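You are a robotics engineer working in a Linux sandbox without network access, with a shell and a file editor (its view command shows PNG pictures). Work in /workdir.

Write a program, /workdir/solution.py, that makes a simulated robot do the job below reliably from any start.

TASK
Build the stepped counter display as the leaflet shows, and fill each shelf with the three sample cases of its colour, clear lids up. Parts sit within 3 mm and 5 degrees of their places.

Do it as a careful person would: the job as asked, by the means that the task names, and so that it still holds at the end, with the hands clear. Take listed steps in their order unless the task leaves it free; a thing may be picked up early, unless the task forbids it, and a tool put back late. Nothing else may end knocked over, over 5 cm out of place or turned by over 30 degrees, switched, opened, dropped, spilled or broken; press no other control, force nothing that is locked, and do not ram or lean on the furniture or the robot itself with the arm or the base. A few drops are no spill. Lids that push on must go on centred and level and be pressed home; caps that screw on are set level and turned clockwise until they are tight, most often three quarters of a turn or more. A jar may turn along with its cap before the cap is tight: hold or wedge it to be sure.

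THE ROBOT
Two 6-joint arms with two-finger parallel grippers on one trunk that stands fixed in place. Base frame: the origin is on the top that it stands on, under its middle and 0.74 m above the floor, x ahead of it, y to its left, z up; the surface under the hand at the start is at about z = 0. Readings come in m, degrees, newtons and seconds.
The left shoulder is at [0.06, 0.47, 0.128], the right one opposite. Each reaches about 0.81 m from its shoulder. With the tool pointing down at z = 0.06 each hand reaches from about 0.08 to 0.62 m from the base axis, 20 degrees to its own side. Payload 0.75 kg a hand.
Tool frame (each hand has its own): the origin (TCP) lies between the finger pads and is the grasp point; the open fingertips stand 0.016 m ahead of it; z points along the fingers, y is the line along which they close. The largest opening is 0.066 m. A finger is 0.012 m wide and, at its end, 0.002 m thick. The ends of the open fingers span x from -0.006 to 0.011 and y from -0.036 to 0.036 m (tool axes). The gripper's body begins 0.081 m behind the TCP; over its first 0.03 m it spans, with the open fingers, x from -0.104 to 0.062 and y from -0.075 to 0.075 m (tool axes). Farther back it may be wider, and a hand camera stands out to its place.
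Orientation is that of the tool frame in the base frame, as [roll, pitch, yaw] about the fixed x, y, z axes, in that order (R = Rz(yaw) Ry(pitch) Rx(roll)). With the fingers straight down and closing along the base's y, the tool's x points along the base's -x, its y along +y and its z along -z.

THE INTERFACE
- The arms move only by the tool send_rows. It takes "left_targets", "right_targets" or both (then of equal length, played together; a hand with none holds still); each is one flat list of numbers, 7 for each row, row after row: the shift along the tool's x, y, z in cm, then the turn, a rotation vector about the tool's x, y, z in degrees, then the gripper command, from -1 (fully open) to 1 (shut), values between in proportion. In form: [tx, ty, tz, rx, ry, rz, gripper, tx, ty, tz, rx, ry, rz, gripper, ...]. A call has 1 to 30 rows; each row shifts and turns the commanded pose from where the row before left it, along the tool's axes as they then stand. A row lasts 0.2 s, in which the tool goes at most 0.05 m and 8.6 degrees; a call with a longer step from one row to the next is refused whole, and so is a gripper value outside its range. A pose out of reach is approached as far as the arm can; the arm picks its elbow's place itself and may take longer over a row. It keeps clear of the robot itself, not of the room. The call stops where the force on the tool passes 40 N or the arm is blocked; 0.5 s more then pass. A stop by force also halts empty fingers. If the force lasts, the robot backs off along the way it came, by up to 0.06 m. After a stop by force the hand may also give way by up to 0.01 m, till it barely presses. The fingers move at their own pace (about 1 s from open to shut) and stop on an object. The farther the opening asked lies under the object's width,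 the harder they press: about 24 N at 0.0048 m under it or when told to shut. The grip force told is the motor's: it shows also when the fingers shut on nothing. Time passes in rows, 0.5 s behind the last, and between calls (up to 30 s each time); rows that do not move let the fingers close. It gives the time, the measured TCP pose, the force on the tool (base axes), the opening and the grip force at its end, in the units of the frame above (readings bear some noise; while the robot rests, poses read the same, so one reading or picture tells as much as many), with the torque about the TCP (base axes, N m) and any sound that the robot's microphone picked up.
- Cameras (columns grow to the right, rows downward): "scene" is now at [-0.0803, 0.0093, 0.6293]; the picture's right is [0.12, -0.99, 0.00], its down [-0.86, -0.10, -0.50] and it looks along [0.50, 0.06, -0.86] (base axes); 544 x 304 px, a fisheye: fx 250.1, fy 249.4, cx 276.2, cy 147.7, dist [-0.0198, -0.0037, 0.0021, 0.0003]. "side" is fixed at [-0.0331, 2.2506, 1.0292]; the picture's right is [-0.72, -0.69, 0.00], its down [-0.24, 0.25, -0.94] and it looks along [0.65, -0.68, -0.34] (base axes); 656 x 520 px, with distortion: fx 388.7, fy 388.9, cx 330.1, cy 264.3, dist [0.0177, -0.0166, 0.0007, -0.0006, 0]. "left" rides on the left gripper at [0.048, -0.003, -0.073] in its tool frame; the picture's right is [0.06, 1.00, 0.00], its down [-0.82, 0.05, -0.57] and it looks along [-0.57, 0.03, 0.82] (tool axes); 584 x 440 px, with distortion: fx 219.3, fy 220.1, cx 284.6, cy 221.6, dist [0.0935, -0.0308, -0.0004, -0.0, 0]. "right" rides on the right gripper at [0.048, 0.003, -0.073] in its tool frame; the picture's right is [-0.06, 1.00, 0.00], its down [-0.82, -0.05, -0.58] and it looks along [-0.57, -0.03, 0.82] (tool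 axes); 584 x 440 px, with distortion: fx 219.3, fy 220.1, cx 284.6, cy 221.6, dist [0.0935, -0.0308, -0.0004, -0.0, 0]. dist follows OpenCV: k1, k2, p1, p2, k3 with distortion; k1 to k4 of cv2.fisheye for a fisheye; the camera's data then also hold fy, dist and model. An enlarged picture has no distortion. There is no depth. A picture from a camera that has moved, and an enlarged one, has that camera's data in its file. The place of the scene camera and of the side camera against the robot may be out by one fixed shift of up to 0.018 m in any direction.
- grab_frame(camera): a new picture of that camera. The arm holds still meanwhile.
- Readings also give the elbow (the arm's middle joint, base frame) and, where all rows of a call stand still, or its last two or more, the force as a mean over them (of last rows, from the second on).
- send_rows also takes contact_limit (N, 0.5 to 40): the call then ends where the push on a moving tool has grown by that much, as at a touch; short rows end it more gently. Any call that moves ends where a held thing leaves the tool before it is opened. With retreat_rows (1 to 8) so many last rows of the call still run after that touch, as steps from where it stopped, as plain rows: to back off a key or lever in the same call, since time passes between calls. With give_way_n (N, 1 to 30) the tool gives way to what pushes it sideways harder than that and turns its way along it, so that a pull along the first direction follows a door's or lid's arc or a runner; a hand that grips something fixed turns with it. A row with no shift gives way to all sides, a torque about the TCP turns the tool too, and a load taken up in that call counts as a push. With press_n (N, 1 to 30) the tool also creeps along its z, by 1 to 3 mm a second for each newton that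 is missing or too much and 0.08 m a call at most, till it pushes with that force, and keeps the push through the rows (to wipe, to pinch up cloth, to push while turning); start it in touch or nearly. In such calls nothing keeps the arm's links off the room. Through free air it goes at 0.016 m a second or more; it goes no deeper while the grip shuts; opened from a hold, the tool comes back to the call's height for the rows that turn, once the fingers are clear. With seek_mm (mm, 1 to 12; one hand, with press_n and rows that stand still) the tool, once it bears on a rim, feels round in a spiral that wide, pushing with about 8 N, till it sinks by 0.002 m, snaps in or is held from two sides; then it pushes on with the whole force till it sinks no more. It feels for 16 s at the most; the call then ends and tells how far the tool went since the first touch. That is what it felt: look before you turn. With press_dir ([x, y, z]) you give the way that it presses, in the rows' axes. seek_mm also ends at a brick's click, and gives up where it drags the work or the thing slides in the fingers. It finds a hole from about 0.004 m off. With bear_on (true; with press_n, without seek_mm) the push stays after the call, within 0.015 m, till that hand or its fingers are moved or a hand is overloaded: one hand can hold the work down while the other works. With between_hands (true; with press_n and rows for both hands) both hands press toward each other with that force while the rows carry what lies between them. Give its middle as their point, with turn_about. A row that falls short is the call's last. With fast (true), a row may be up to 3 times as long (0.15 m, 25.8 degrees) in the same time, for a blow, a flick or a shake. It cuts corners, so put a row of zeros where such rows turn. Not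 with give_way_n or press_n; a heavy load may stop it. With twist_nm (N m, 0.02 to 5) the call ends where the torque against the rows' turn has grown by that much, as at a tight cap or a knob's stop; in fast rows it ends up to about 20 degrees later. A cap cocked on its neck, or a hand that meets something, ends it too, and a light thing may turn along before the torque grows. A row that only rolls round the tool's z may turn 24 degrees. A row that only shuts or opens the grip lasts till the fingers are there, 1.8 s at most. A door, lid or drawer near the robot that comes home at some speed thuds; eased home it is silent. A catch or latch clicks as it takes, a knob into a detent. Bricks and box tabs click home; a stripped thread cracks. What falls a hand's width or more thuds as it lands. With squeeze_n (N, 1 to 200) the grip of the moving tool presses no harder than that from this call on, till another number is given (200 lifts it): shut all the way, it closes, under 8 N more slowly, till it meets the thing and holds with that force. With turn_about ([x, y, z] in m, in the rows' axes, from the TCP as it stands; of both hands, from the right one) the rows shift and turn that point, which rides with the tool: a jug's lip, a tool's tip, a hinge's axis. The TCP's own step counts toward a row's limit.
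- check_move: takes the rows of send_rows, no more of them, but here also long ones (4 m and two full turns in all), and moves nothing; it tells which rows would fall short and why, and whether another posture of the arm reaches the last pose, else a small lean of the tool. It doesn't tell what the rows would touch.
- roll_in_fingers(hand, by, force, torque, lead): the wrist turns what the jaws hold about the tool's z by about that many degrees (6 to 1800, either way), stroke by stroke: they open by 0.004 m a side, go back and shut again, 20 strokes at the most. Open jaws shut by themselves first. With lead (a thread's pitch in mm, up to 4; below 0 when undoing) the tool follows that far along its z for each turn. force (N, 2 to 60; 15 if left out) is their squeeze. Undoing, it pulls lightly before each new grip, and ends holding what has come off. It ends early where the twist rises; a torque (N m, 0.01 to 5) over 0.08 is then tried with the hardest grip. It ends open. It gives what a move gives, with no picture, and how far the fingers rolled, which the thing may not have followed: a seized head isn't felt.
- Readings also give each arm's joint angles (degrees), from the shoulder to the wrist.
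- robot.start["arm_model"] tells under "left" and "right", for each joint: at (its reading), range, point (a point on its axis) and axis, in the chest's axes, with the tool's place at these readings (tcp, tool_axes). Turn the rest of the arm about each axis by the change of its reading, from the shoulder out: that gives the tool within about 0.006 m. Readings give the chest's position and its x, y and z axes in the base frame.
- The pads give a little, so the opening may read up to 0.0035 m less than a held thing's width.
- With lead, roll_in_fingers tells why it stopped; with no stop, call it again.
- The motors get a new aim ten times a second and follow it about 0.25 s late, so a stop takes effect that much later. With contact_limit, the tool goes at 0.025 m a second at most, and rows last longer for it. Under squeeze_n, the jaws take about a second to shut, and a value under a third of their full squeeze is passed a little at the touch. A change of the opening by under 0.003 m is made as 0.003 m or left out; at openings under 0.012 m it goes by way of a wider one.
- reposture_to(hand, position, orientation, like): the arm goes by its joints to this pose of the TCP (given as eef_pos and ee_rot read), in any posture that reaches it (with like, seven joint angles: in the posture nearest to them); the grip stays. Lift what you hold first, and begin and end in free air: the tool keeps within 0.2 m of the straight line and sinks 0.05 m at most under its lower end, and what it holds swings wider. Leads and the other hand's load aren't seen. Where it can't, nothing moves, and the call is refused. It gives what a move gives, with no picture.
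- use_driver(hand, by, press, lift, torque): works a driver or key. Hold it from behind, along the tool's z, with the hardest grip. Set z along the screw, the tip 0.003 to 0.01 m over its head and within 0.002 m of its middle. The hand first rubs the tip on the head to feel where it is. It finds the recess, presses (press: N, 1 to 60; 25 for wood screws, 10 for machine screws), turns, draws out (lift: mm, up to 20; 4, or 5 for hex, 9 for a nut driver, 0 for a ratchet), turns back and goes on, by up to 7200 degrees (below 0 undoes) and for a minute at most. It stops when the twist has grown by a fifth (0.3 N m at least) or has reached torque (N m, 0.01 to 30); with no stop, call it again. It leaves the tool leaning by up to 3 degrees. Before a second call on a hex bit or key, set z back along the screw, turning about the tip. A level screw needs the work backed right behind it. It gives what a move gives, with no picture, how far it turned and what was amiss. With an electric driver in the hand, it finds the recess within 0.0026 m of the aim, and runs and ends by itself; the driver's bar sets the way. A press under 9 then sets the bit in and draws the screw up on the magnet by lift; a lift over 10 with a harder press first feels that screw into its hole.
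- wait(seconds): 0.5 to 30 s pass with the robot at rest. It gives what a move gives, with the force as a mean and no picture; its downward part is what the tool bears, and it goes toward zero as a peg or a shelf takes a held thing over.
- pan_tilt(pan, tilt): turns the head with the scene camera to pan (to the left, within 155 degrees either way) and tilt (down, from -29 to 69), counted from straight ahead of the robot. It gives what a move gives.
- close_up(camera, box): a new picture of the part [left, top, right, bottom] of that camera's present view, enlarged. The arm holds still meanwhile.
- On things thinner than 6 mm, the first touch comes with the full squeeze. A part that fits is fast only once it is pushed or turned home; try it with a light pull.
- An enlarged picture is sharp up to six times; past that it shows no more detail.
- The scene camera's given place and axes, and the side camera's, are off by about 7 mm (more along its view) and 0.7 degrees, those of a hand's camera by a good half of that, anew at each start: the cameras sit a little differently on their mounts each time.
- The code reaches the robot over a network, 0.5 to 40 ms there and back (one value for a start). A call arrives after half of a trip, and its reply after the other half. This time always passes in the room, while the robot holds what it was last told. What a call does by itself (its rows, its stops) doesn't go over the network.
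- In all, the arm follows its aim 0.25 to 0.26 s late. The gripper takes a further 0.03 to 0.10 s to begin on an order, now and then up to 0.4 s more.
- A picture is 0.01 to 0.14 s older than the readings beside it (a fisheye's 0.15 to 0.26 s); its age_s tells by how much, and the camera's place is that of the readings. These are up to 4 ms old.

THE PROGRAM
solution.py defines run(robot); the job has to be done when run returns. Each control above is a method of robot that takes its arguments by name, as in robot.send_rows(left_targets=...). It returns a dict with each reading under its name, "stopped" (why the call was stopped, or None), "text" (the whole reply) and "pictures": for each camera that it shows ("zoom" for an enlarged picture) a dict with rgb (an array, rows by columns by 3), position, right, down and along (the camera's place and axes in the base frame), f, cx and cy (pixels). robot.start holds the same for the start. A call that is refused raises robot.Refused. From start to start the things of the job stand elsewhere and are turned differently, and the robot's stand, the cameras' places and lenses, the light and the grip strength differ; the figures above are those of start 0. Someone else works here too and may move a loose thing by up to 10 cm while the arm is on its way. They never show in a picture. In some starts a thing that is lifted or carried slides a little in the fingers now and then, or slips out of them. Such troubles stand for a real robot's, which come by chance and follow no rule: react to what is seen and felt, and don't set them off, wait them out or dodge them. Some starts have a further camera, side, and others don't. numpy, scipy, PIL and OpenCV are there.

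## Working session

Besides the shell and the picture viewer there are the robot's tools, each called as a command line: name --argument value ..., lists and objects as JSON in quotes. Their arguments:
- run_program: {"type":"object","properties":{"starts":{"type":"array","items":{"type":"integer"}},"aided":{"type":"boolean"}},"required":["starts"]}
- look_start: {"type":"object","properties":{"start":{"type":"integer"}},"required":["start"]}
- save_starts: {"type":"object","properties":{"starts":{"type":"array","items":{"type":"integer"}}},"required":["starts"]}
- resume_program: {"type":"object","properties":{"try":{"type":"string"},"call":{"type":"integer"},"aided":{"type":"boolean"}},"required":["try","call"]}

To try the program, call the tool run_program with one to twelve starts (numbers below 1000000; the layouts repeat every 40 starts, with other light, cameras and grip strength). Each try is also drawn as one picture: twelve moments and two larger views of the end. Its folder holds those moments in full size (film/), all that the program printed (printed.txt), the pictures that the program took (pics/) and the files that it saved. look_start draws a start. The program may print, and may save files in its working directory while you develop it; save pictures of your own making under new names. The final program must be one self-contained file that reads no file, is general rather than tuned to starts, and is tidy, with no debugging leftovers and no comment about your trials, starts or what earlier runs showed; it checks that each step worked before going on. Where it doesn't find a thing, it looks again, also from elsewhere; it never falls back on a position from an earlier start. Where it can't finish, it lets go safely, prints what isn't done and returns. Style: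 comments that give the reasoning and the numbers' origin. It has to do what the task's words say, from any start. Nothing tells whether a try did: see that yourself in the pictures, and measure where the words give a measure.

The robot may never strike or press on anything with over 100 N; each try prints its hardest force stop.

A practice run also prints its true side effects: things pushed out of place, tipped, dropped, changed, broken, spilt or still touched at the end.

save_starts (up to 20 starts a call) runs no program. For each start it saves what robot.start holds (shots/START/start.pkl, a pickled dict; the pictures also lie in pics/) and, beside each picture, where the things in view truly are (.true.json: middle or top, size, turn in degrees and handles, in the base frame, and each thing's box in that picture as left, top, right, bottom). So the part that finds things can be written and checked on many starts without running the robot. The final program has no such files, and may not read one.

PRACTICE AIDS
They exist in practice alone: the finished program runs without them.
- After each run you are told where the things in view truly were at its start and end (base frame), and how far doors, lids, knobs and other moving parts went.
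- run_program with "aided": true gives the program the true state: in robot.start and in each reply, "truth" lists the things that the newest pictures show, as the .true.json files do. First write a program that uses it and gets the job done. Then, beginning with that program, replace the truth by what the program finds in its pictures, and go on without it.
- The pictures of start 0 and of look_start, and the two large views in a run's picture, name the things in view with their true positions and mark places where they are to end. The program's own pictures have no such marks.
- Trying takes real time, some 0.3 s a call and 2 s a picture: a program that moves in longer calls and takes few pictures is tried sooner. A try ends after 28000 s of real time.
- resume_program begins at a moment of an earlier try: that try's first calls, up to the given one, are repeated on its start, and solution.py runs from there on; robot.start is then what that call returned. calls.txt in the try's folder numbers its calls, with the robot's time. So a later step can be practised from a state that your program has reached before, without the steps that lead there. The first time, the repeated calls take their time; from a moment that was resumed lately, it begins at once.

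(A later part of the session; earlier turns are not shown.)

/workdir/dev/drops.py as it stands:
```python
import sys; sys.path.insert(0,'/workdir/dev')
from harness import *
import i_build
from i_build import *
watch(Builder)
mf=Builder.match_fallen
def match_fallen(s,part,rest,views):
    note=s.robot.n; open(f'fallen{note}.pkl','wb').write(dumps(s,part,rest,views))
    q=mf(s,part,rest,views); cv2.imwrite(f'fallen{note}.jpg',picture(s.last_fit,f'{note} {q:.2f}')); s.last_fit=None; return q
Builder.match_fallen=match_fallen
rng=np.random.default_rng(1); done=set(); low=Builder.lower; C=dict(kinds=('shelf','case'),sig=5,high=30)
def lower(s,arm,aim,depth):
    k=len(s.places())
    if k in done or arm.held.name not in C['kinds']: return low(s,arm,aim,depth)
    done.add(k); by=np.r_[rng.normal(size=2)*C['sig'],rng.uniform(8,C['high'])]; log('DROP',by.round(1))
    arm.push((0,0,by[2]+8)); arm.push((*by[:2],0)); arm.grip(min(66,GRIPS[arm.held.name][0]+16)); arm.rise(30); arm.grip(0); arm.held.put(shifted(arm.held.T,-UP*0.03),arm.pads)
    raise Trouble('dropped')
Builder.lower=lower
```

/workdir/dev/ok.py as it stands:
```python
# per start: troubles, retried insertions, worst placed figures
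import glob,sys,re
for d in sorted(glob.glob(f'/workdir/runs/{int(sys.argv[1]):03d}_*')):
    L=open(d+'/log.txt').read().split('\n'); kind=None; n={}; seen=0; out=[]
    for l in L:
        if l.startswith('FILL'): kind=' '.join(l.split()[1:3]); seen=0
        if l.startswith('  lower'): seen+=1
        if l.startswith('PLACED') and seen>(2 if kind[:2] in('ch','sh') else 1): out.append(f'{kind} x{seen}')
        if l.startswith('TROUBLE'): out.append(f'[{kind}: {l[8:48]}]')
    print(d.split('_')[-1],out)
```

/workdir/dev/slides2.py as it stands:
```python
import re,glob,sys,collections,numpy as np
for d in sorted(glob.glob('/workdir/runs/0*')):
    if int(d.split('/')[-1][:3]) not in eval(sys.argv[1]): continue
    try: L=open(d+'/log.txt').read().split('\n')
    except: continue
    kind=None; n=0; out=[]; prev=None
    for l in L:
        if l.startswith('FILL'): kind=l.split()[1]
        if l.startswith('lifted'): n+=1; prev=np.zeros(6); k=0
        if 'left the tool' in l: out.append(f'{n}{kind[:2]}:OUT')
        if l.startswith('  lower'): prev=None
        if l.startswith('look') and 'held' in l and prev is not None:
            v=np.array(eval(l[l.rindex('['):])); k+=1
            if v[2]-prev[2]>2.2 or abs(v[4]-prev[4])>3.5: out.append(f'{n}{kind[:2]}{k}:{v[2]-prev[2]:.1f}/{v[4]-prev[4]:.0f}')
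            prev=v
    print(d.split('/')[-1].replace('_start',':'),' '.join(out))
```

```bash
cd /workdir/dev; sed -i "s/    if k in done or arm.held.name not in C\['kinds'\]/    if not arm.held or k in done or arm.held.name not in C['kinds']/" drops.py; grep -n "not arm.held" drops.py; cat ../src/h_work.py
```

```text
14:    if not arm.held or k in done or arm.held.name not in C['kinds']: return low(s,arm,aim,depth)
from g_plan import *


# ------------------------------------------------------------------ looking with the hands, taking and moving

DEPTHS = {'cheek': RIDGE - BOARD, 'shelf': 10, 'case': 6, 'header': 20 + TONGUE}  # mm from first touch to home


class Worker(Planner):
    def wake(self):
        for arm in self.arms:
            arm.reposture(shifted(arm.reading.T, UP * max(0.01, 0.24 - arm.reading.T[2, 3])))
            arm.follow([arm.parking])
        for arm in self.arms:
            self.find_fingers(arm)

    def travel(self, arm, goal):
        for mover, T in ((self.other(arm), self.other(arm).parking), (arm, goal)):
            if mover is arm or mover.at_work:
                way = self.route(mover, T)
                mover.bias.rest = 0
                mover.follow(way, step_mm=30)

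    def park(self):
        for arm in self.arms:
            if arm.at_work:
                self.travel(arm, arm.parking)

    def tray_at(self, point):
        """The nearest tray; it serves as a landmark, for which the plinth can stand in."""
        return min(self.named('tray') or [self.plinth], key=lambda tray: norm(tray.T[:3, 3] - point))

    def sight_in(self, arm, attempt):
        """A hand's first look is at the many parts on a tray, as its bias may be as much as 3 cm."""
        tray = self.tray_at(arm.parking[:3, 3])
        lookouts = self.lookouts(arm, tray.T[:3, 3]) or [arm.parking]
        self.travel(arm, lookouts[3 * attempt % len(lookouts)])
        self.look(arm, tray, True)

    def look(self, arm, target, first=False, site=None):
        """Measures the hand, and what it holds, against the target and the things round it.

        first: the hand has come a long way, so its bias is known only roughly. site: points to enlarge. On
        the display the scene camera enlarges them too: it sees them from the side, which the hand's cannot.
        """
        arm.note(self.robot.wait(seconds=0.5))
        blockers = self.blockers()
        held = [arm.held] if arm.held else []
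        reach = target.shape.radius + (0.15 if first else 0.05)
        around = [thing for thing in self.things if (thing.colour or thing.name == 'tray') and not thing.rides_on(arm.hand)
                  and gap(thing.T, target.T)[0] * MM < reach + max(thing.shape.radius, 0.08)]
        own, others = [self.hand_view(arm)], []
        found = []  # DBG
        if site is not None:
            if target.rides_on(self.plinth):
                others.append(self.scene_view(site, least=90))
                around = [thing for thing in around if thing.rides_on(self.plinth)]
            own.append(self.hand_view(arm, site))
        free = {thing: self.settle(thing) for thing in around}
        free[arm.hand] = arm.bias.doubt(arm.reading.T) if first else spread(2, 0.8)
        unsure = [thing for thing in around if thing.askew]
        sure = [thing for thing in around if not thing.askew]
        group = [target] + [thing for thing in sure if thing.rides_on(target) or target.name == 'tray']

        def hunt(node, doubt, *sights, good=0.0, wider=1.0):
            """Hunts for one pose; up to twice more, ever wider, while what is found is not good."""
            for _ in range(3):
                fit = Fit([(view, bodies) for views, bodies in sights for view in views], {node: doubt}, blockers).hunt()
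                found.append(fit.results)  # DBG
                if fit.refine().quality() >= good:
                    return
                doubt = doubt * wider

        def fit_all():
            return Fit([(view, around + held) for view in own + others], free, blockers).refine()

        if others:
            hunt(self.plinth, spread((4, 4, 0.2), (0.05, 0.05, 1.5)), (others, sure))
        if held:
            # A held thing can slide along the pads and turn between them, but no more.
            arm.pads.local = from_step(to_step(arm.pads.local) * (1, 0, 1, 0, 1, 0))
            free[arm.pads] = spread((3, 0.25, 3), (0.4, 4, 0.4))
            hunt(arm.pads, free[arm.pads], (own, held), good=CLEAR[arm.held.name] + 0.1, wider=(2, 1, 2, 1, 2, 1))
        hunt(arm.hand, free[arm.hand], (own[:1], sure), (others, held), good=0.5, wider=1.5)
        for thing in unsure:
            hunt(thing, free[thing], (own + others, [thing]))
        fit = fit_all()
        if fit.quality(*group) < CLEAR[target.name] + 0.05 and target.parent is None:
            hunt(target, spread((8, 8, 0.2), (0.05, 0.05, 6)), (own + others, group))
            fit = fit_all()
        log(f'look {arm.name} {target.name} q{fit.quality(*group):.2f} all{fit.quality():.2f}', found,
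            f'held{fit.quality(arm.held):.2f}' if arm.held else '', 'by',
            show(inv(arm.bias.true(arm.reading.T)) @ arm.hand.T), show(arm.pads.local @ pose(-TIP)) if arm.held else '')
        self.last_fit = fit  # DBG
        for bodies in [group] + [held] * len(held):
            if fit.quality(*bodies) < CLEAR[bodies[0].name]:
                raise Lost(bodies[0])
        arm.remember_bias()
        return fit

    def come_to(self, arm, thing, hold, opening):
        """Brings the open fingers round a thing."""
        def look(first):
            small = thing.name == 'case' or thing.askew
            self.look(arm, thing, first, carry(thing.T, 1.5 * thing.shape.corners) if small else None)

        arm.asked = opening
        # From low down the camera sees little of the plinth but one straight ridge, which leaves the pose open.
        self.travel(arm, self.hover_over(arm, thing.T @ hold, 100 if thing is self.plinth else 30))
        look(True)
        above = carry(thing.T, thing.shape.corners)[:, 2].max() - carry(thing.T @ hold, TIP)[2]
        near = shifted(thing.T @ hold, UP * (min(above, 0.012) + 0.012))
        arm.descend(near)
        arm.steer(near, 1.5, 1.0)
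        look(False)
        arm.steer(shifted(thing.T @ hold, UP * 0.008), 1.0, 1.5, 3)
        arm.steer(thing.T @ hold, 1.0, 2.5, 3)
        if thing.name == 'shelf':  # it is so thin that each millimetre of the hold counts
            self.lower(arm, thing.T @ hold, 2)
        log('at', thing.name, show(inv(thing.T @ hold) @ arm.hand.T))

    def take(self, arm, thing, hold, opening, width):
        self.tried.append(thing.T @ hold)
        self.come_to(arm, thing, hold, opening)
        if gap(arm.hand.T, thing.T @ hold)[0] > 5:
            raise Trouble(f'the fingers do not get round the {thing.name}')
        arm.grip(0)
        log('opening', arm.opening)
        # A finger that reaches down beside the plinth's board holds its edge, 5.5 mm outside the ridge.
        if not (arm.feels(width) or thing is self.plinth and arm.feels(width + 5.5)):
            arm.grip(opening)
            raise Trouble(f'the fingers missed the {thing.name}')

    def slide(self, thing, way):
        """Slides a thing along its way as far as one hold allows."""
        arm, hold, count = self.best_stroke(thing, way)
        if not count:
            raise Trouble(f'no hand can slide the {thing.name}')
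        log('stroke', arm.name, show(hold), count, len(way) - 1)
        width, (opening,), _ = SLIDES[thing.name]
        self.take(arm, thing, hold, opening, width)
        lead = np.zeros(6)
        try:
            for first in range(1, count + 1, 2):
                hands = [T @ hold for T in way[first:count + 1][:2]]
                arm.follow(hands, lead, step_mm=8)
                # The soft joints trail under the friction; the next move leads by as much.
                lead = (lead + 0.7 * (arm.joints_for(hands[-1]) - arm.motors.joints(arm.reading.T))).clip(-4, 4)
                log('  drag', show(inv(hands[-1]) @ arm.hand.T), lead.round(1), arm.opening)
        finally:
            arm.relax()
            thing.local = arm.hand.T @ inv(hold)
            thing.local = self.levelled(thing)
            arm.grip(opening)
            arm.rise(30)
        self.park()
        self.views = []
        if not self.refind(thing, 0.02):
            raise Lost(thing)

    def fetch(self, arm, thing, hold, opening):
        self.take(arm, thing, hold, opening, GRIPS[thing.name][0])
        # The pads have centred the thing and set it square to them; along them it stays as it stood.
        seen = to_step(inv(thing.T @ hold) @ arm.hand.T) * (1, 0, 1, 0, 1, 0)
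        arm.origin, arm.pads.local = (thing.T, thing.parent), pose(TIP)
        thing.put(arm.hand.T @ inv(hold @ from_step(seen)), arm.pads)
        arm.held = thing
        arm.rise(35)
        log('lifted', arm.opening, show(thing.T))

    def lower(self, arm, aim, depth):
        """Lowers the held part, or the empty hand, till it is at the aim or rests on something, which it can from depth on."""
        part, stalled = arm.held or arm.hand, 0
        height = (part.T[2, 3] - aim[2, 3]) / MM
        track = []  # DBG
        # The shoulder sticks and slips: the hand may stand still for 4 mm of command, after a rise for 18. On a
        # part that rests, 7 mm push with 3 N.
        while stalled < 7 and height > 0.8:
            miss = (aim[:3, 3] - part.T[:3, 3]) * (1, 1, 0) / MM
            arm.push(0.7 * unit(miss) * max(norm(miss) - 0.3, 0) * (stalled < 4) - 2 * UP)
            sunk = height - (part.T[2, 3] - aim[2, 3]) / MM
            height -= sunk
            stalled = max(0, stalled + (1.8 if height < depth + 2 else 0.5) - sunk)
            track.append(show(inv(aim) @ part.T)[:3])  # DBG
        log('  lower', *track[-7:])

    def insert(self, arm, base, seat):
        """Sets the held part on its seat, given in the frame of the base."""
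        part, depth = arm.held, DEPTHS[arm.held.name]
        # A shelf's seat is 2 mm from the riser behind it, so it keeps off till it is lower than the riser's top.
        aside = 5 * (part.name == 'shelf')
        # A cheek is only 0.8 mm shorter than its groove. Its tall end dips in first, well inside, and is drawn
        # against the groove's end; that brings the other end over its place.
        tilt, inside, dip = (-3, 3.5, 4.5) if part.name == 'cheek' else (0, 0, 0)

        def aim(height=0, along=0, tilt=0):
            return shifted(base.T @ seat @ pose((along * MM, 0, 0), rot('y', tilt)), UP * height * MM)

        def hand_for(T):
            return T @ inv(part.T) @ arm.hand.T

        def look(first=False):
            self.look(arm, base, first, np.r_[carry(aim(), part.shape.corners), carry(part.T, part.shape.corners)])
            log('  seen', show(inv(aim()) @ part.T))

        def entry(height):
            return shifted(aim(depth + dip + height, inside, tilt), base.T[:3, 0] * aside * MM * (height > 6))

        self.travel(arm, self.hover_over(arm, hand_for(shifted(entry(9), -UP * (depth + 9) * MM))))
        look(True)
        for _ in range(10):
            if self.ease(arm, hand_for(aim()), GRIPS[part.name][0], []) < -0.3:
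                raise BadHold(f'the {part.name} has turned too far in the fingers')
            arm.descend(hand_for(entry(9)))
            arm.steer(entry(9), 1.5, 0.5, 4, body=part)
            look()
            arm.steer(entry(6), 0.5, 0.6, 4, body=part, upright=0.15)
            if tilt:
                self.lower(arm, aim(6, inside, tilt), depth + dip - 6)
                arm.push(-aim()[:3, 0] * (inside + 3), 2)
                corner = aim() @ pose((-86 * MM, 0, 0))
                arm.line(corner @ pose(turn=rot('y', -tilt)) @ inv(corner) @ arm.command, 1.5)
                log('  hooked', show(inv(aim()) @ part.T))
            self.lower(arm, aim(0, tilt / 3), depth)
            look()
            height = (carry(part.T, part.shape.corners) - carry(aim(), part.shape.corners))[:, 2] / MM
            if height.max() < min(depth - 3, 7):
                return
            arm.rise(max(depth + dip + 12 - height.min(), 10))
            if height.min() > depth + dip + 8:
                raise BadHold(f'something lies under the {part.name}')
        raise BadHold(f'the {part.name} does not go in')

    def let_go(self, arm, T, base):
        """Leaves the held part, which should come to rest at T, on the base (None: on the table or a tray)."""
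        part = arm.held
        arm.relax()
        arm.grip(GRIPS[part.name][1][-1])
        part.put(T, base)
        part.seat = arm.held = None
        arm.rise(25)

    def put_back(self, arm):
        """Sets the held part down where it was taken: by sight if that works, else by feel."""
        part, (T, base) = arm.held, arm.origin
        landmark = base or self.tray_at(T[:3, 3])
        try:
            self.insert(arm, landmark, inv(landmark.T) @ T)
        except (Lost, BadHold):
            self.travel(arm, self.hover_over(arm, T @ inv(part.T) @ arm.hand.T))
            arm.steer(shifted(T, UP * 0.03), 0.7, 0.7, body=part)
            self.lower(arm, T, 25)
        self.let_go(arm, T, base)

    def inspect(self, arm, part, base, seat, first=False):
        """Looks closely at a part on the display; if it sits on its seat, that is noted."""
        self.look(arm, part, first, carry(part.T, part.shape.corners))
        seat = min((seat @ turn for turn in part.shape.alike), key=lambda T: gap(base.T @ T, part.T)[1])
        miss = (carry(inv(base.T @ seat) @ part.T, part.shape.middle) - part.shape.middle) / MM
        turn = gap(base.T @ seat, part.T)[1]
        log('PLACED', part.name, part.colour, miss.round(1), round(turn, 1))
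        # A part is either in its recess, with a millimetre's play, or on the rim, 6 mm or more higher. It cannot be
        # lower than its seat; a fit that says so has slipped.
        if norm(miss[:2]) < 10:
            part.put(shifted(part.T, UP * max(-miss[2], 0) * MM), base)
        if norm(miss[:2]) < 3.5 and miss[2] < 2.3 and turn < 3.5:
            part.seat = part.local = seat
        return part.seat is not None
```

```bash
cd /workdir/src; cat g_plan.py; cat head.txt
```

```text
from f_scene import *


# ------------------------------------------------------------------ choosing grasps and paths

def holds(tips, headings, leans, dip=0, extra=0.03):
    """Tool poses in a thing's frame, each with a cost: later tips and larger leans are less liked.

    dip: 5 where the given heights are those of the lower corner of a leaning fingertip, which is 10 mm wide.
    """
    return [(grasp(tip + UP * dip * abs(np.sin(lean * DEG)), heading, lean), extra * rank + 0.004 * abs(lean) + 0.25 * (lean < 0))
            for (rank, tip), heading, lean in product(enumerate(tips), headings, leans)]


# For each part: its width between the fingers, the openings to come in with, and the ways to hold it.
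# The fingers close across faces that stay free when it is seated, near its centre of mass, and so low that it
# can slide a little and stay in them: a shelf just above the tray, a case just above a pocket's rim (5.9 mm) or,
# where that is in the way, above a tray's.
GRIPS = {
    'cheek': (6, (26,), holds([(-25, 0, 42), (-40, 0, 48), (-10, 0, 34)], (0, 180), (0, 8, 16, 24, 32))),
    'shelf': (48, (62, 57), holds([(0, 0, 0.5), (0, -15, 0.5), (0, -30, 0.5)], (90,), range(-30, 36, 5), 5)),
    'case': (35, (52, 45), holds([(0, 0, 7.5), (0, 0, 11)], (180,), range(0, 46, 5), 5, 0.35)),
    'header': (4, (24,), holds([(0, y, 52) for y in (0, -20, -40)], (90,), range(0, 46, 5))),
}
# The same for sliding: the plinth by a ridge, a shelf by the wall between two pockets.
SLIDES = {
    'plinth': (18.8, (40,), holds([(x, CHEEK_Y, 13.5) for x in (0, 35, -35, 70, -70)], (0, 180), (0, 12, 24))),
    'shelf': (17.6, (30,), holds([(0, 27, 7.5)], (0, 180), (16, 24, 32, 40))),
}
# The hardest poses (0: of the left hand, 1: of the right) in the plinth's frame, for its two stands. The left arm
# sets the cheeks, with the grooves pointing at it. Then the right arm sets the shelves, their length pointing at
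# it, and the left arm fills them from the front.
STAND_JOBS = {
    True: [(0, grasp((-25, y, BOARD + 42), 0, 16)) for y in (-CHEEK_Y, CHEEK_Y)],
    False: [(1, grasp((STEPS[colour][0], 0, BOARD + STEPS[colour][1] + 3.5), -90, 25)) for colour in ('pink', 'yellow')]
    + [(0, grasp((STEPS['yellow'][0], y, BOARD + STEPS['yellow'][1] + 15), 180, 35)) for y in POCKETS[:2]],
}
WALL = Body('wall', block_shape((-300, 900), (-700, -585), (0, 900)))


class Planner(Scene):
    def __init__(self, robot):
        super().__init__(robot)
        self.tried = []  # the hand's poses in the grasps since a part was last fitted

    def freshness(self, T):
        """A factor on a grasp's merit, so that one which has come to nothing is not made again and again."""
        return 0.6 ** sum(np.less(gap(T, other), (12, 7)).all() for other in self.tried)

    def other(self, arm):
        return self.left if arm is self.right else self.right

    def bulky(self, arm):
        """What the whole arm has to stay well clear of. While it works, the other arm is parked."""
        return self.named('easel') + [WALL] + self.other(arm).parked.bodies

    def parts(self, but=None):
        return [thing for thing in self.things if thing.name != 'easel' and thing is not but]

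    def ease(self, arm, T, opening, parts=None):
        """How well the arm can stand with its hand at T: 1 with room to spare, below 0 not at all."""
        ease = min(arm.slack(T) / 18, 1) if arm.chain.slack(arm.chain.joints(T)) > -6 else -1
        if ease > 0:
            ease = min(ease, (arm.room(T, opening, self.bulky(arm), 28) - 8) / 20)
        if ease > 0:
            ease = min(ease, (arm.room(T, opening, self.parts() if parts is None else parts, 5) - 0.5) / 4.5)
        return ease

    def choose(self, arm, thing, seat):
        """The best way for the arm to take a thing and to set it on its seat.

        Gives the merit, the hand's pose in the thing's frame, the opening, and the seat as the thing will be turned.
        """
        _, openings, ways = GRIPS[thing.name]
        best = (0, None, None, None)
        # The fingers may touch the tray round a shelf, and anything on the last 3 mm down to a seat.
        stand, nearly = shifted(thing.T, UP * 0.003 * (thing.name == 'shelf')), shifted(seat, UP * 0.003)
        for hold, cost in sorted(ways, key=lambda way: way[1]):
            if 1 - cost <= best[0]:
                break
            set_down, last = max(((self.ease(arm, nearly @ turn @ hold, openings[-1], self.parts(thing)), turn)
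                                  for turn in thing.shape.alike), key=lambda option: option[0])
            if set_down <= 0:
                continue
            for first, (rank, opening) in product(thing.shape.alike, enumerate(openings)):
                take = self.ease(arm, stand @ first @ hold, opening)
                merit = (0.7 * min(take, set_down) + 0.15 * (take + set_down)) * (1 - cost - 0.1 * rank)
                merit *= self.freshness(thing.T @ first @ hold)
                if take > 0 and merit > best[0]:
                    best = merit, first @ hold, opening, seat @ last @ inv(first)
        return best

    def load_of(self, arm):
        return (arm.held.shape, inv(arm.hand.T) @ arm.held.T) if arm.held else None

    def hover_over(self, arm, T, least=30):
        """The lowest pose over T from which the arm's unknown errors cannot bring it into touch with anything."""
        for height in np.arange(least, 121, 10) * MM:
            above = arm.chain.raised(T, T[2, 3] + height)
            if arm.room(above, arm.asked, self.parts(arm.held), 16, self.load_of(arm)) >= 16:
                break
        return above

    def lookouts(self, arm, point, distances=(0.15, 0.19)):
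        """Poses, the best first, from which the hand's camera has a point of the table in view above its fingers."""
        options = []
        for heading, lean, back in product(range(0, 360, 30), (0, 15, 30), distances):
            T = grasp(np.array(point) / MM, heading, lean) @ pose((0, 0, -back))
            ease = self.ease(arm, T, arm.asked)
            if ease > 0.3 and arm.room(T, arm.asked, self.parts(), back / 4 / MM) > back / 5 / MM:
                options.append((ease - 0.01 * lean - 2 * back - 0.003 * abs(arm.chain.joints(T)[5]), T))
        return [T for _, T in sorted(options, key=lambda option: -option[0])]

    def route(self, arm, goal):
        """Poses that lead straight up, over and straight down to the goal: the lowest way with 25 mm to spare, or the roomiest."""
        chain, start = arm.chain, arm.hand.T
        obstacles, load = self.parts(arm.held) + self.bulky(arm) + self.other(arm).figure.bodies, self.load_of(arm)
        options = []
        for height in max(start[2, 3], goal[2, 3]) + np.array([0, 0.02, 0.04, 0.06, 0.09, 0.12, 0.15]):
            up, down = ([chain.raised(T, z) for z in np.linspace(T[2, 3], height, int((height - T[2, 3]) / 0.05) + 2)[1:]]
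                        for T in (start, goal))
            over = [chain.tool(q) for q in chain.between(chain.joints(up[-1]), chain.joints(down[-1]), 20, 10)]
            room = 25
            for T in up[1:] + over + down[1:]:
                room = arm.room(T, arm.asked, obstacles, room, load)
            options.append((room - 20 * height, up + down[::-1] + [goal]))
            if room >= 25:
                break
        return max(options, key=lambda option: option[0])[1]

    # ---- where the plinth should stand, and how it gets there

    def plinth_room(self, T):
        """How far (mm) the plinth's board at T is from trays, easel and loose things."""
        others = [thing for thing in self.things if not thing.rides_on(self.plinth) and thing.name != 'holder']
        return clearance([Body('board', self.shapes['board'], T)], others, 12 * MM) / MM

    def reach_slack(self, T, for_cheeks):
        """How well the arms' joints do their work on the plinth at T (1: ample, 0: tight)."""
        return min(self.arms[k].chain.slack(self.arms[k].chain.joints(T @ hand)) for k, hand in STAND_JOBS[for_cheeks]) / 40

    def stand_merit(self, T, for_cheeks):
        """The same, with the arms' room beside the leaflet taken into account."""
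        room = min(self.arms[k].room(T @ hand, 45, self.named('easel'), 40) for k, hand in STAND_JOBS[for_cheeks])
        return min(self.reach_slack(T, for_cheeks), (room - 8) / 32)

    def best_stand(self, for_cheeks):
        """The merit of the free pose of the plinth that best suits the arms, and that pose."""
        yaws = range(-90, -19, 10) if for_cheeks else range(110, 171, 10)
        stands = [flat(x, y, 0, yaw) for x, y, yaw in product(np.arange(0.42, 0.57, 0.01), np.arange(-0.1, 0.06, 0.01), yaws)]
        best = (-np.inf, None)
        for merit, T in sorted(((self.reach_slack(T, for_cheeks), T) for T in stands), key=lambda stand: -stand[0]):
            if merit <= best[0]:
                break
            merit = min(merit, (self.plinth_room(T) - 4) / 8 + 0.3)
            if merit > best[0]:
                best = max(best, (min(merit, self.stand_merit(T, for_cheeks)), T), key=lambda stand: stand[0])
        return best

    def plinth_way(self, goal, turn):
        """Poses of the plinth from here to the goal, turning by so many degrees and dodging what is near."""
        start, enough = self.plinth.T, min(self.plinth_room(goal), 6)
        count = int(max(gap(start, goal)[0] / 15, abs(turn) / 10)) + 1
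        dodges = sorted((np.array([x, y, 0]) * MM for x, y in product(range(0, 25, 6), range(-30, 31, 5))), key=norm)
        way = [start]
        for part in np.arange(1, count + 1) / count:
            T = flat(*(start[:2, 3] * (1 - part) + goal[:2, 3] * part), 0, yaw_of(start) + turn * part)
            best = (-np.inf, T)
            for dodge in dodges:
                room = self.plinth_room(shifted(T, dodge)) - 0.05 * norm(dodge) / MM
                best = max(best, (room, shifted(T, dodge)), key=lambda option: option[0])
                if room > enough - 0.1:
                    break
            way.append(best[1])
        return way

    def best_stroke(self, thing, way):
        """The arm and the hold that slide a thing farthest along its way, and how many steps of it they manage."""
        _, (opening,), ways = SLIDES[thing.name]
        fixed = [other for other in self.parts() if not other.rides_on(thing)]
        riders = [Body(rider.name, rider.shape, way[0] @ inv(thing.T) @ rider.T) for rider in self.family(thing)[:-1]]
        best = (0, None, None, 0)
        for arm, (hold, cost), turn in product(self.arms, ways, thing.shape.alike):
            hands = [T @ turn @ hold for T in way]
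            postures = np.array([arm.chain.joints(T) for T in hands])
            fine = np.array([arm.chain.slack(q) > 6 for q in postures])
            fine[1:] &= np.abs(np.diff(postures, axis=0)).max(1) < 40
            count, cost = np.cumprod(fine).sum() - 1, 1 - (1 - cost) * self.freshness(hands[0])
            if count - cost <= best[0] or self.ease(arm, hands[0], opening, fixed + riders) < 0.3:
                continue
            count = next((k for k in range(count) if self.ease(arm, hands[k + 1], opening, fixed) < 0.3), count)
            if count - cost > best[0]:
                best = count - cost, arm, turn @ hold, count
        return best[1:]

    def plinth_turn(self, goal, period):
        """Which way round to turn the plinth: the one that leaves least undone, then the one with fewer strokes."""
        short = wrap(yaw_of(goal) - yaw_of(self.plinth.T), period)
        options = []
        for turn in (short, short - np.sign(short) * period):
            way, strokes, count = self.plinth_way(goal, turn), 0, 1
            while count and len(way) > 1:
                count = self.best_stroke(self.plinth, way)[2]
                way, strokes = way[count:], strokes + 1
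            options.append((max(len(way), 2), strokes, abs(turn), turn))
        return min(options)[-1]

    def best_push(self, easel, far):
        """The arm, and its poses before and after, that push the easel back by so many mm with shut fingers.

        They touch the board low down, lest it tip, and at its middle, lest it turn.
        """
        best = (0, None, None, None)
        for arm, z, heading, lean in product(self.arms, (25, 50), (0, 180), range(-30, 31, 10)):
            # The board leans back by 30 degrees, and a fingertip reaches 6 mm from its middle.
            touch = grasp((6 - z * np.tan(30 * DEG), 0, z), heading, lean)
            before, after = (easel.T @ shifted(touch, (ahead * MM, 0, 0)) for ahead in (18, -far))
            merit = min(self.ease(arm, before, 0), arm.chain.slack(arm.chain.joints(after)) / 18) * (1 - z / 200)
            if merit > best[0] and arm.room(after, 0, self.parts(), 5) >= 5:
                best = merit, arm, before, after
        return best[1:]
"""Builds the stepped counter display and fills it with the sample cases.

The order is the leaflet's: two cheeks into the plinth's grooves, the pink, teal and yellow shelves onto their
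tabs, three cases into each shelf, the header into the forks. Before the cheeks and again before the shelves the
plinth is slid to where the arms can work on it.

The arms are soft and their readings are off by more than the parts' play. So every thing has a model of its
edges, and before each grasp and each insertion the hand, the held part and the seat are fitted to fresh
pictures. Each part is inspected on its seat before the next is fetched. When a step fails, the hands are taken
away, the table is surveyed anew, and the job goes on from how the things lie then.
"""
```

run_program --starts '[51,80,81,82,83,84,86,93]'

```text
start 51: the program ran to its end; ended at 1078 s after 1070 calls; force stops 0; side effects: none; picture: runs/058_start51/film.png
truly, at the start (base frame, m): display plinth middle [0.502, -0.019, 0.011], turned 81.0 degrees; stepped cheek middle [0.53, 0.187, 0.055], turned 90.0 degrees; stepped cheek middle [0.53, 0.235, 0.055], turned 90.0 degrees; display shelf middle [0.551, -0.315, 0.009], turned 100.0 degrees; sample case middle [0.53, 0.345, 0.013], turned 83.0 degrees; sample case middle [0.605, 0.285, 0.013], turned 83.0 degrees; sample case middle [0.439, 0.368, 0.013], turned -87.0 degrees; display shelf middle [0.478, -0.328, 0.009], turned 100.0 degrees; sample case middle [0.605, 0.405, 0.013], turned 93.0 degrees; sample case middle [0.362, 0.35, 0.009], turned 148.0 degrees; sample case middle [0.456, 0.276, 0.013], turned 119.0 degrees; display shelf middle [0.623, -0.302, 0.009], turned 100.0 degrees; sample case middle [0.361, 0.286, 0.009], turned 72.0 degrees; sample case middle [0.53, 0.405, 0.013], turned 88.0 degrees; sample case middle [0.605, 0.345, 0.013], turned 88.0 degrees; header sign middle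 [0.417, -0.339, 0.042], turned 100.0 degrees
truly, at the end (base frame, m): display plinth middle [0.484, 0.004, 0.011], turned -140.0 degrees; stepped cheek middle [0.551, 0.061, 0.06], turned -140.0 degrees; stepped cheek middle [0.417, -0.053, 0.06], turned -140.0 degrees; display shelf middle [0.445, 0.05, 0.038], turned 40.0 degrees; sample case middle [0.404, 0.015, 0.046], turned 130.0 degrees; sample case middle [0.445, 0.051, 0.046], turned -49.0 degrees; sample case middle [0.487, 0.085, 0.046], turned -50.0 degrees; display shelf middle [0.479, 0.011, 0.06], turned 40.0 degrees; sample case middle [0.519, 0.046, 0.068], turned 130.0 degrees; sample case middle [0.478, 0.011, 0.068], turned 130.0 degrees; sample case middle [0.437, -0.025, 0.068], turned -139.0 degrees; display shelf middle [0.512, -0.029, 0.082], turned 40.0 degrees; sample case middle [0.512, -0.028, 0.09], turned -50.0 degrees; sample case middle [0.554, 0.005, 0.09], turned 130.0 degrees; sample case middle [0.471, -0.065, 0.09], turned 131.0 degrees; header sign middle [0.535, -0.054, 0.119], turned 40.0 degrees
The display is built and filled.

start 80: the program ran to its end; ended at 1189 s after 1097 calls; force stops 0; side effects: none; picture: runs/058_start80/film.png
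truly, at the start (base frame, m): display plinth middle [0.52, 0.017, 0.011], turned 100.0 degrees; stepped cheek middle [0.53, 0.187, 0.055], turned 90.0 degrees; stepped cheek middle [0.53, 0.235, 0.055], turned 90.0 degrees; display shelf middle [0.562, -0.266, 0.009], turned 102.0 degrees; sample case middle [0.53, 0.345, 0.013], turned 83.0 degrees; sample case middle [0.605, 0.285, 0.013], turned 83.0 degrees; sample case middle [0.364, 0.391, 0.009], turned 147.0 degrees; display shelf middle [0.49, -0.282, 0.009], turned 102.0 degrees; sample case middle [0.605, 0.405, 0.013], turned 93.0 degrees; sample case middle [0.427, 0.28, 0.013], turned -6.0 degrees; sample case middle [0.53, 0.285, 0.013], turned 98.0 degrees; display shelf middle [0.635, -0.251, 0.009], turned 102.0 degrees; sample case middle [0.469, 0.39, 0.013], turned 44.0 degrees; sample case middle [0.552, 0.422, 0.013], turned 163.0 degrees; sample case middle [0.605, 0.345, 0.013], turned 88.0 degrees; header sign middle [0.429, -0.294, 0.042], turned 102.0 degrees
truly, at the end (base frame, m): display plinth middle [0.45, 0.012, 0.011], turned -150.0 degrees; stepped cheek middle [0.526, 0.057, 0.06], turned -150.0 degrees; stepped cheek middle [0.374, -0.032, 0.06], turned -150.0 degrees; display shelf middle [0.42, 0.065, 0.038], turned 30.0 degrees; sample case middle [0.466, 0.092, 0.046], turned 120.0 degrees; sample case middle [0.42, 0.065, 0.046], turned 30.0 degrees; sample case middle [0.373, 0.038, 0.046], turned 120.0 degrees; display shelf middle [0.447, 0.019, 0.06], turned -150.0 degrees; sample case middle [0.4, -0.009, 0.068], turned 30.0 degrees; sample case middle [0.493, 0.046, 0.068], turned 31.0 degrees; sample case middle [0.447, 0.019, 0.068], turned 30.0 degrees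; display shelf middle [0.472, -0.026, 0.082], turned -150.0 degrees; sample case middle [0.518, 0.002, 0.09], turned 121.0 degrees; sample case middle [0.425, -0.054, 0.09], turned -149.0 degrees; sample case middle [0.472, -0.027, 0.09], turned 121.0 degrees; header sign middle [0.488, -0.055, 0.119], turned 30.0 degrees
Trying again: the fingers do not get round the plinth
Trying again: the left arm stopped: stopped in row 14 (left hand): the held thing left the tool; the commanded pose is now the measured one
The display is built and filled.

start 81: the program ran to its end; ended at 990 s after 924 calls; force stops 0; side effects: none; picture: runs/058_start81/film.png
truly, at the start (base frame, m): display plinth middle [0.498, -0.008, 0.011], turned 84.0 degrees; stepped cheek middle [0.48, 0.187, 0.055], turned 90.0 degrees; stepped cheek middle [0.48, 0.235, 0.055], turned 90.0 degrees; display shelf middle [0.508, -0.296, 0.009], turned 80.0 degrees; sample case middle [0.48, 0.345, 0.013], turned 83.0 degrees; sample case middle [0.555, 0.285, 0.013], turned 83.0 degrees; sample case middle [0.384, 0.284, 0.013], turned -45.0 degrees; display shelf middle [0.435, -0.283, 0.009], turned 80.0 degrees; sample case middle [0.563, 0.419, 0.013], turned -130.0 degrees; sample case middle [0.31, 0.346, 0.009], turned 131.0 degrees; sample case middle [0.48, 0.285, 0.013], turned 98.0 degrees; display shelf middle [0.581, -0.31, 0.009], turned 80.0 degrees; sample case middle [0.405, 0.345, 0.013], turned 98.0 degrees; sample case middle [0.423, 0.418, 0.013], turned -31.0 degrees; sample case middle [0.555, 0.345, 0.013], turned 88.0 degrees; header sign middle [0.374, -0.272, 0.042], turned 80.0 degrees
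truly, at the end (base frame, m): display plinth middle [0.443, 0.003, 0.011], turned -140.0 degrees; stepped cheek middle [0.375, -0.054, 0.06], turned -140.0 degrees; stepped cheek middle [0.511, 0.059, 0.06], turned -140.0 degrees; display shelf middle [0.405, 0.048, 0.038], turned 40.0 degrees; sample case middle [0.448, 0.083, 0.046], turned 129.0 degrees; sample case middle [0.406, 0.048, 0.046], turned 130.0 degrees; sample case middle [0.365, 0.014, 0.046], turned 40.0 degrees; display shelf middle [0.439, 0.009, 0.06], turned 40.0 degrees; sample case middle [0.398, -0.026, 0.068], turned -50.0 degrees; sample case middle [0.439, 0.009, 0.068], turned 130.0 degrees; sample case middle [0.481, 0.043, 0.068], turned 130.0 degrees; display shelf middle [0.472, -0.032, 0.082], turned 40.0 degrees; sample case middle [0.514, 0.003, 0.09], turned 130.0 degrees; sample case middle [0.431, -0.066, 0.09], turned 40.0 degrees; sample case middle [0.473, -0.032, 0.09], turned 130.0 degrees; header sign middle [0.493, -0.056, 0.119], turned -140.0 degrees
Trying again: the plinth is not where it was
The display is built and filled.

start 82: the program ran to its end; ended at 1190 s after 1086 calls; force stops 0; side effects: none; picture: runs/058_start82/film.png
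truly, at the start (base frame, m): display plinth middle [0.552, -0.061, 0.011], turned -161.0 degrees; stepped cheek middle [0.53, 0.137, 0.055], turned 90.0 degrees; stepped cheek middle [0.53, 0.185, 0.055], turned 90.0 degrees; display shelf middle [0.567, -0.347, 0.009], turned 97.0 degrees; sample case middle [0.53, 0.295, 0.013], turned 83.0 degrees; sample case middle [0.535, 0.234, 0.013], turned 42.0 degrees; sample case middle [0.455, 0.355, 0.013], turned 83.0 degrees; display shelf middle [0.493, -0.356, 0.009], turned 97.0 degrees; sample case middle [0.605, 0.355, 0.013], turned 93.0 degrees; sample case middle [0.455, 0.235, 0.013], turned 93.0 degrees; sample case middle [0.362, 0.331, 0.009], turned -20.0 degrees; display shelf middle [0.64, -0.338, 0.009], turned 97.0 degrees; sample case middle [0.455, 0.295, 0.013], turned 98.0 degrees; sample case middle [0.53, 0.355, 0.013], turned 88.0 degrees; sample case middle [0.619, 0.223, 0.013], turned -93.0 degrees; header sign middle [0.432, -0.364, 0.042], turned 97.0 degrees
truly, at the end (base frame, m): display plinth middle [0.422, -0.031, 0.011], turned 20.0 degrees; stepped cheek middle [0.339, -0.062, 0.06], turned -160.0 degrees; stepped cheek middle [0.505, -0.001, 0.06], turned -160.0 degrees; display shelf middle [0.401, 0.024, 0.038], turned 20.0 degrees; sample case middle [0.35, 0.005, 0.046], turned 110.0 degrees; sample case middle [0.4, 0.024, 0.046], turned 110.0 degrees; sample case middle [0.452, 0.042, 0.046], turned 110.0 degrees; display shelf middle [0.419, -0.024, 0.06], turned -160.0 degrees; sample case middle [0.368, -0.043, 0.068], turned 110.0 degrees; sample case middle [0.47, -0.006, 0.068], turned -160.0 degrees; sample case middle [0.419, -0.024, 0.068], turned -70.0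 degrees; display shelf middle [0.437, -0.073, 0.082], turned 20.0 degrees; sample case middle [0.487, -0.054, 0.09], turned -160.0 degrees; sample case middle [0.386, -0.091, 0.09], turned 110.0 degrees; sample case middle [0.436, -0.073, 0.09], turned -160.0 degrees; header sign middle [0.448, -0.104, 0.119], turned 20.0 degrees
Trying again: the right arm stopped: stopped in row 16 (right hand): the held thing left the tool; the commanded pose is now the measured one
Trying again: the shelf is not where it was
The display is built and filled.

start 83: the program ran to its end; ended at 999 s after 945 calls; force stops 0; side effects: none; picture: runs/058_start83/film.png
truly, at the start (base frame, m): display plinth middle [0.513, -0.043, 0.011], turned 87.0 degrees; stepped cheek middle [0.53, 0.137, 0.055], turned 90.0 degrees; stepped cheek middle [0.53, 0.185, 0.055], turned 90.0 degrees; display shelf middle [0.546, -0.344, 0.009], turned 98.0 degrees; sample case middle [0.521, 0.317, 0.013], turned -127.0 degrees; sample case middle [0.605, 0.235, 0.013], turned 83.0 degrees; sample case middle [0.455, 0.355, 0.013], turned 83.0 degrees; display shelf middle [0.473, -0.353, 0.009], turned 98.0 degrees; sample case middle [0.586, 0.345, 0.013], turned 88.0 degrees; sample case middle [0.455, 0.235, 0.013], turned 93.0 degrees; sample case middle [0.53, 0.235, 0.013], turned 98.0 degrees; display shelf middle [0.619, -0.334, 0.009], turned 98.0 degrees; sample case middle [0.455, 0.295, 0.013], turned 98.0 degrees; sample case middle [0.361, 0.233, 0.009], turned 82.0 degrees; sample case middle [0.605, 0.295, 0.013], turned 88.0 degrees; header sign middle [0.411, -0.362, 0.042], turned 98.0 degrees
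truly, at the end (base frame, m): display plinth middle [0.457, -0.039, 0.011], turned -139.0 degrees; stepped cheek middle [0.524, 0.018, 0.06], turned -139.0 degrees; stepped cheek middle [0.391, -0.097, 0.06], turned -139.0 degrees; display shelf middle [0.419, 0.005, 0.038], turned -139.0 degrees; sample case middle [0.46, 0.04, 0.046], turned -50.0 degrees; sample case middle [0.419, 0.004, 0.046], turned 41.0 degrees; sample case middle [0.378, -0.03, 0.046], turned 130.0 degrees; display shelf middle [0.453, -0.034, 0.06], turned -140.0 degrees; sample case middle [0.412, -0.069, 0.068], turned 131.0 degrees; sample case middle [0.494, 0.001, 0.068], turned 130.0 degrees; sample case middle [0.452, -0.034, 0.068], turned 130.0 degrees; display shelf middle [0.486, -0.074, 0.082], turned 41.0 degrees; sample case middle [0.528, -0.039, 0.09], turned 131.0 degrees; sample case middle [0.487, -0.074, 0.09], turned 41.0 degrees; sample case middle [0.445, -0.11, 0.09], turned 131.0 degrees; header sign middle [0.507, -0.098, 0.119], turned 40.0 degrees
The display is built and filled.

start 84: the program ran to its end; ended at 1022 s after 982 calls; force stops 0; side effects: none; picture: runs/058_start84/film.png
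truly, at the start (base frame, m): display plinth middle [0.559, -0.041, 0.011], turned -7.0 degrees; stepped cheek middle [0.53, 0.137, 0.055], turned 90.0 degrees; stepped cheek middle [0.53, 0.185, 0.055], turned 90.0 degrees; display shelf middle [0.552, -0.333, 0.009], turned 74.0 degrees; sample case middle [0.53, 0.295, 0.013], turned 83.0 degrees; sample case middle [0.605, 0.235, 0.013], turned 83.0 degrees; sample case middle [0.536, 0.225, 0.013], turned 154.0 degrees; display shelf middle [0.481, -0.313, 0.009], turned 74.0 degrees; sample case middle [0.605, 0.355, 0.013], turned 93.0 degrees; sample case middle [0.363, 0.314, 0.009], turned -1.0 degrees; sample case middle [0.363, 0.252, 0.009], turned -86.0 degrees; display shelf middle [0.623, -0.354, 0.009], turned 74.0 degrees; sample case middle [0.43, 0.294, 0.013], turned 101.0 degrees; sample case middle [0.438, 0.373, 0.013], turned -7.0 degrees; sample case middle [0.605, 0.295, 0.013], turned 88.0 degrees; header sign middle [0.421, -0.296, 0.042], turned 74.0 degrees
truly, at the end (base frame, m): display plinth middle [0.436, -0.042, 0.011], turned -145.0 degrees; stepped cheek middle [0.364, -0.093, 0.06], turned -145.0 degrees; stepped cheek middle [0.509, 0.007, 0.06], turned -145.0 degrees; display shelf middle [0.403, 0.006, 0.038], turned 35.0 degrees; sample case middle [0.358, -0.025, 0.046], turned 125.0 degrees; sample case middle [0.448, 0.036, 0.046], turned 34.0 degrees; sample case middle [0.403, 0.006, 0.046], turned -146.0 degrees; display shelf middle [0.433, -0.036, 0.06], turned 35.0 degrees; sample case middle [0.388, -0.067, 0.068], turned 125.0 degrees; sample case middle [0.432, -0.036, 0.068], turned -55.0 degrees; sample case middle [0.478, -0.005, 0.068], turned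 -146.0 degrees; display shelf middle [0.462, -0.079, 0.082], turned 35.0 degrees; sample case middle [0.507, -0.049, 0.09], turned -146.0 degrees; sample case middle [0.418, -0.111, 0.09], turned 34.0 degrees; sample case middle [0.463, -0.079, 0.09], turned 124.0 degrees; header sign middle [0.481, -0.106, 0.119], turned -145.0 degrees
The display is built and filled.

start 86: the program ran to its end; ended at 1082 s after 972 calls; force stops 0; side effects: none; picture: runs/058_start86/film.png
truly, at the start (base frame, m): display plinth middle [0.523, -0.034, 0.011], turned -90.0 degrees; stepped cheek middle [0.539, 0.135, 0.055], turned 89.0 degrees; stepped cheek middle [0.54, 0.183, 0.055], turned 89.0 degrees; display shelf middle [0.576, -0.333, 0.009], turned 93.0 degrees; sample case middle [0.542, 0.293, 0.013], turned 82.0 degrees; sample case middle [0.616, 0.232, 0.013], turned 82.0 degrees; sample case middle [0.457, 0.349, 0.013], turned 96.0 degrees; display shelf middle [0.502, -0.338, 0.009], turned 93.0 degrees; sample case middle [0.618, 0.352, 0.013], turned 92.0 degrees; sample case middle [0.466, 0.235, 0.013], turned 92.0 degrees; sample case middle [0.362, 0.289, 0.009], turned -158.0 degrees; display shelf middle [0.65, -0.329, 0.009], turned 93.0 degrees; sample case middle [0.604, 0.295, 0.013], turned 107.0 degrees; sample case middle [0.522, 0.371, 0.013], turned 14.0 degrees; sample case middle [0.525, 0.225, 0.013], turned -127.0 degrees; header sign middle [0.441, -0.341, 0.042], turned 93.0 degrees
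truly, at the end (base frame, m): display plinth middle [0.437, -0.023, 0.011], turned 20.0 degrees; stepped cheek middle [0.52, 0.006, 0.06], turned -160.0 degrees; stepped cheek middle [0.354, -0.054, 0.06], turned -160.0 degrees; display shelf middle [0.417, 0.032, 0.038], turned 20.0 degrees; sample case middle [0.468, 0.051, 0.046], turned 110.0 degrees; sample case middle [0.418, 0.032, 0.046], turned 20.0 degrees; sample case middle [0.367, 0.013, 0.046], turned 110.0 degrees; display shelf middle [0.435, -0.016, 0.06], turned 20.0 degrees; sample case middle [0.384, -0.035, 0.068], turned 110.0 degrees; sample case middle [0.486, 0.002, 0.068], turned 110.0 degrees; sample case middle [0.435, -0.016, 0.068], turned -70.0 degrees; display shelf middle [0.452, -0.066, 0.082], turned -160.0 degrees; sample case middle [0.401, -0.085, 0.09], turned 110.0 degrees; sample case middle [0.504, -0.048, 0.09], turned 20.0 degrees; sample case middle [0.453, -0.066, 0.09], turned 110.0 degrees; header sign middle [0.463, -0.096, 0.119], turned 20.0 degrees
The display is built and filled.

start 93: the program ran to its end; ended at 1049 s after 1008 calls; force stops 0; side effects: none; picture: runs/058_start93/film.png
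truly, at the start (base frame, m): display plinth middle [0.52, 0.037, 0.011], turned 82.0 degrees; stepped cheek middle [0.521, 0.204, 0.055], turned 90.0 degrees; stepped cheek middle [0.521, 0.252, 0.055], turned 90.0 degrees; display shelf middle [0.54, -0.243, 0.009], turned 98.0 degrees; sample case middle [0.522, 0.362, 0.013], turned 83.0 degrees; sample case middle [0.597, 0.301, 0.013], turned 83.0 degrees; sample case middle [0.408, 0.365, 0.013], turned 40.0 degrees; display shelf middle [0.467, -0.254, 0.009], turned 98.0 degrees; sample case middle [0.579, 0.422, 0.013], turned -3.0 degrees; sample case middle [0.408, 0.299, 0.013], turned 92.0 degrees; sample case middle [0.522, 0.302, 0.013], turned 98.0 degrees; display shelf middle [0.613, -0.232, 0.009], turned 98.0 degrees; sample case middle [0.467, 0.335, 0.013], turned 92.0 degrees; sample case middle [0.485, 0.414, 0.013], turned -86.0 degrees; sample case middle [0.597, 0.361, 0.013], turned 88.0 degrees; header sign middle [0.405, -0.263, 0.042], turned 98.0 degrees
truly, at the end (base frame, m): display plinth middle [0.46, 0.021, 0.011], turned -129.0 degrees; stepped cheek middle [0.404, -0.047, 0.06], turned -130.0 degrees; stepped cheek middle [0.516, 0.089, 0.06], turned -129.0 degrees; display shelf middle [0.414, 0.059, 0.038], turned 50.0 degrees; sample case middle [0.45, 0.101, 0.046], turned 140.0 degrees; sample case middle [0.38, 0.018, 0.046], turned 50.0 degrees; sample case middle [0.414, 0.059, 0.046], turned 140.0 degrees; display shelf middle [0.455, 0.026, 0.06], turned 50.0 degrees; sample case middle [0.489, 0.067, 0.068], turned 50.0 degrees; sample case middle [0.42, -0.016, 0.068], turned 50.0 degrees; sample case middle [0.455, 0.027, 0.068], turned 140.0 degrees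; display shelf middle [0.494, -0.007, 0.082], turned 50.0 degrees; sample case middle [0.494, -0.007, 0.09], turned 140.0 degrees; sample case middle [0.529, 0.035, 0.09], turned -40.0 degrees; sample case middle [0.46, -0.049, 0.09], turned 140.0 degrees; header sign middle [0.519, -0.029, 0.119], turned 51.0 degrees
The display is built and filled.
```

```bash
cd /workdir/dev; python3 ok.py 058; ./tr 058:80 8 2 220; echo; ./tr 058:81 6 1 220; echo; ./tr 058:82 10 2 220
```

```text
start51 ['cheek wood x4', 'shelf pink x5', 'case teal x2']
start80 ['[None: the fingers do not get round the plinth]', '[case teal: the left arm stopped: stopped in row 14 ]', 'case yellow x2', 'header blue x2']
start81 ['[None: the plinth is not where it was]']
start82 ['[shelf pink: the right arm stopped: stopped in row 16]', 'shelf pink x3', '[shelf yellow: the shelf is not where it was]']
start83 ['header blue x2']
start84 []
start86 []
start93 ['header blue x2']

./tr: line 4: printf: 058: invalid octal number
grep: /workdir/runs/005_start80/log.txt: No such file or directory
./tr: line 4: printf: 058: invalid octal number
grep: /workdir/runs/005_start81/log.txt: No such file or directory
./tr: line 4: printf: 058: invalid octal number
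grep: /workdir/runs/005_start82/log.txt: No such file or directory
```

```bash
cd /workdir/dev; cat slides3.py | head -40; python3 slides3.py 2>&1 | tail -40; python3 slides2.py "[58]"
```

```text
import re,glob,sys,collections,numpy as np
sys.path.insert(0,'/workdir/src')
from b_chain import *
rows=[]
for d in sorted(glob.glob('/workdir/runs/0*')):
    if int(d.split('/')[-1][:3]) not in eval(sys.argv[1]): continue
    try: L=open(d+'/log.txt').read().split('\n')
    except: continue
    kind=None; cur=None
    for l in L:
        if l.startswith('FILL'):
            kind=l.split()[1]
            if kind=='shelf' and l.endswith(']'):
                v=np.array(eval(l[l.rindex('['):]))*np.r_[[MM]*3,[DEG]*3]; H=from_step(v); tip=carry(H,TIP)/MM; lean=np.degrees(np.arcsin(H[2,0])); 
        if l.startswith('at shelf'): at=eval(l[l.rindex('['):])
        if l.startswith('lifted') and kind=='shelf': cur=[round(abs(tip[1])),round(-lean),at[2],None]; rows.append(cur)
        if cur and 'left the tool' in l: cur[3]='OUT'; cur=None
        if cur and l.startswith('look') and 'held' in l:
            v=eval(l[l.rindex('['):]); cur[3]=(v[2],v[4]); cur=None
g=collections.defaultdict(list)
for y,lean,dz,r in rows: g[y,abs(lean)].append((dz,r))
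for k in sorted(g): print(k,len(g[k]),[(dz,r) for dz,r in g[k] if r=='OUT' or r and (abs(r[0])>2 or abs(r[1])>2)],'| calm dz',np.round(np.percentile([dz for dz,r in g[k]],[0,50,100]),1))
Traceback (most recent call last):
  File "/workdir/dev/slides3.py", line 6, in <module>
    if int(d.split('/')[-1][:3]) not in eval(sys.argv[1]): continue
                                             ~~~~~~~~^^^
IndexError: list index out of range
058:51 
058:80 10ca1:2.4/0 11ca:OUT 13ca1:3.2/2 13ca2:2.3/3
058:81 
058:82 2ch1:4.9/1 3sh:OUT 13ca1:4.7/1 16ca1:5.1/6
058:83 11ca1:4.6/1 15he1:2.8/2
058:84 8ca1:-1.8/6 16he1:3.1/-0 16he2:2.9/-1
058:86 4sh1:3.5/0 15he2:5.2/2
058:93 4sh1:4.8/1
```

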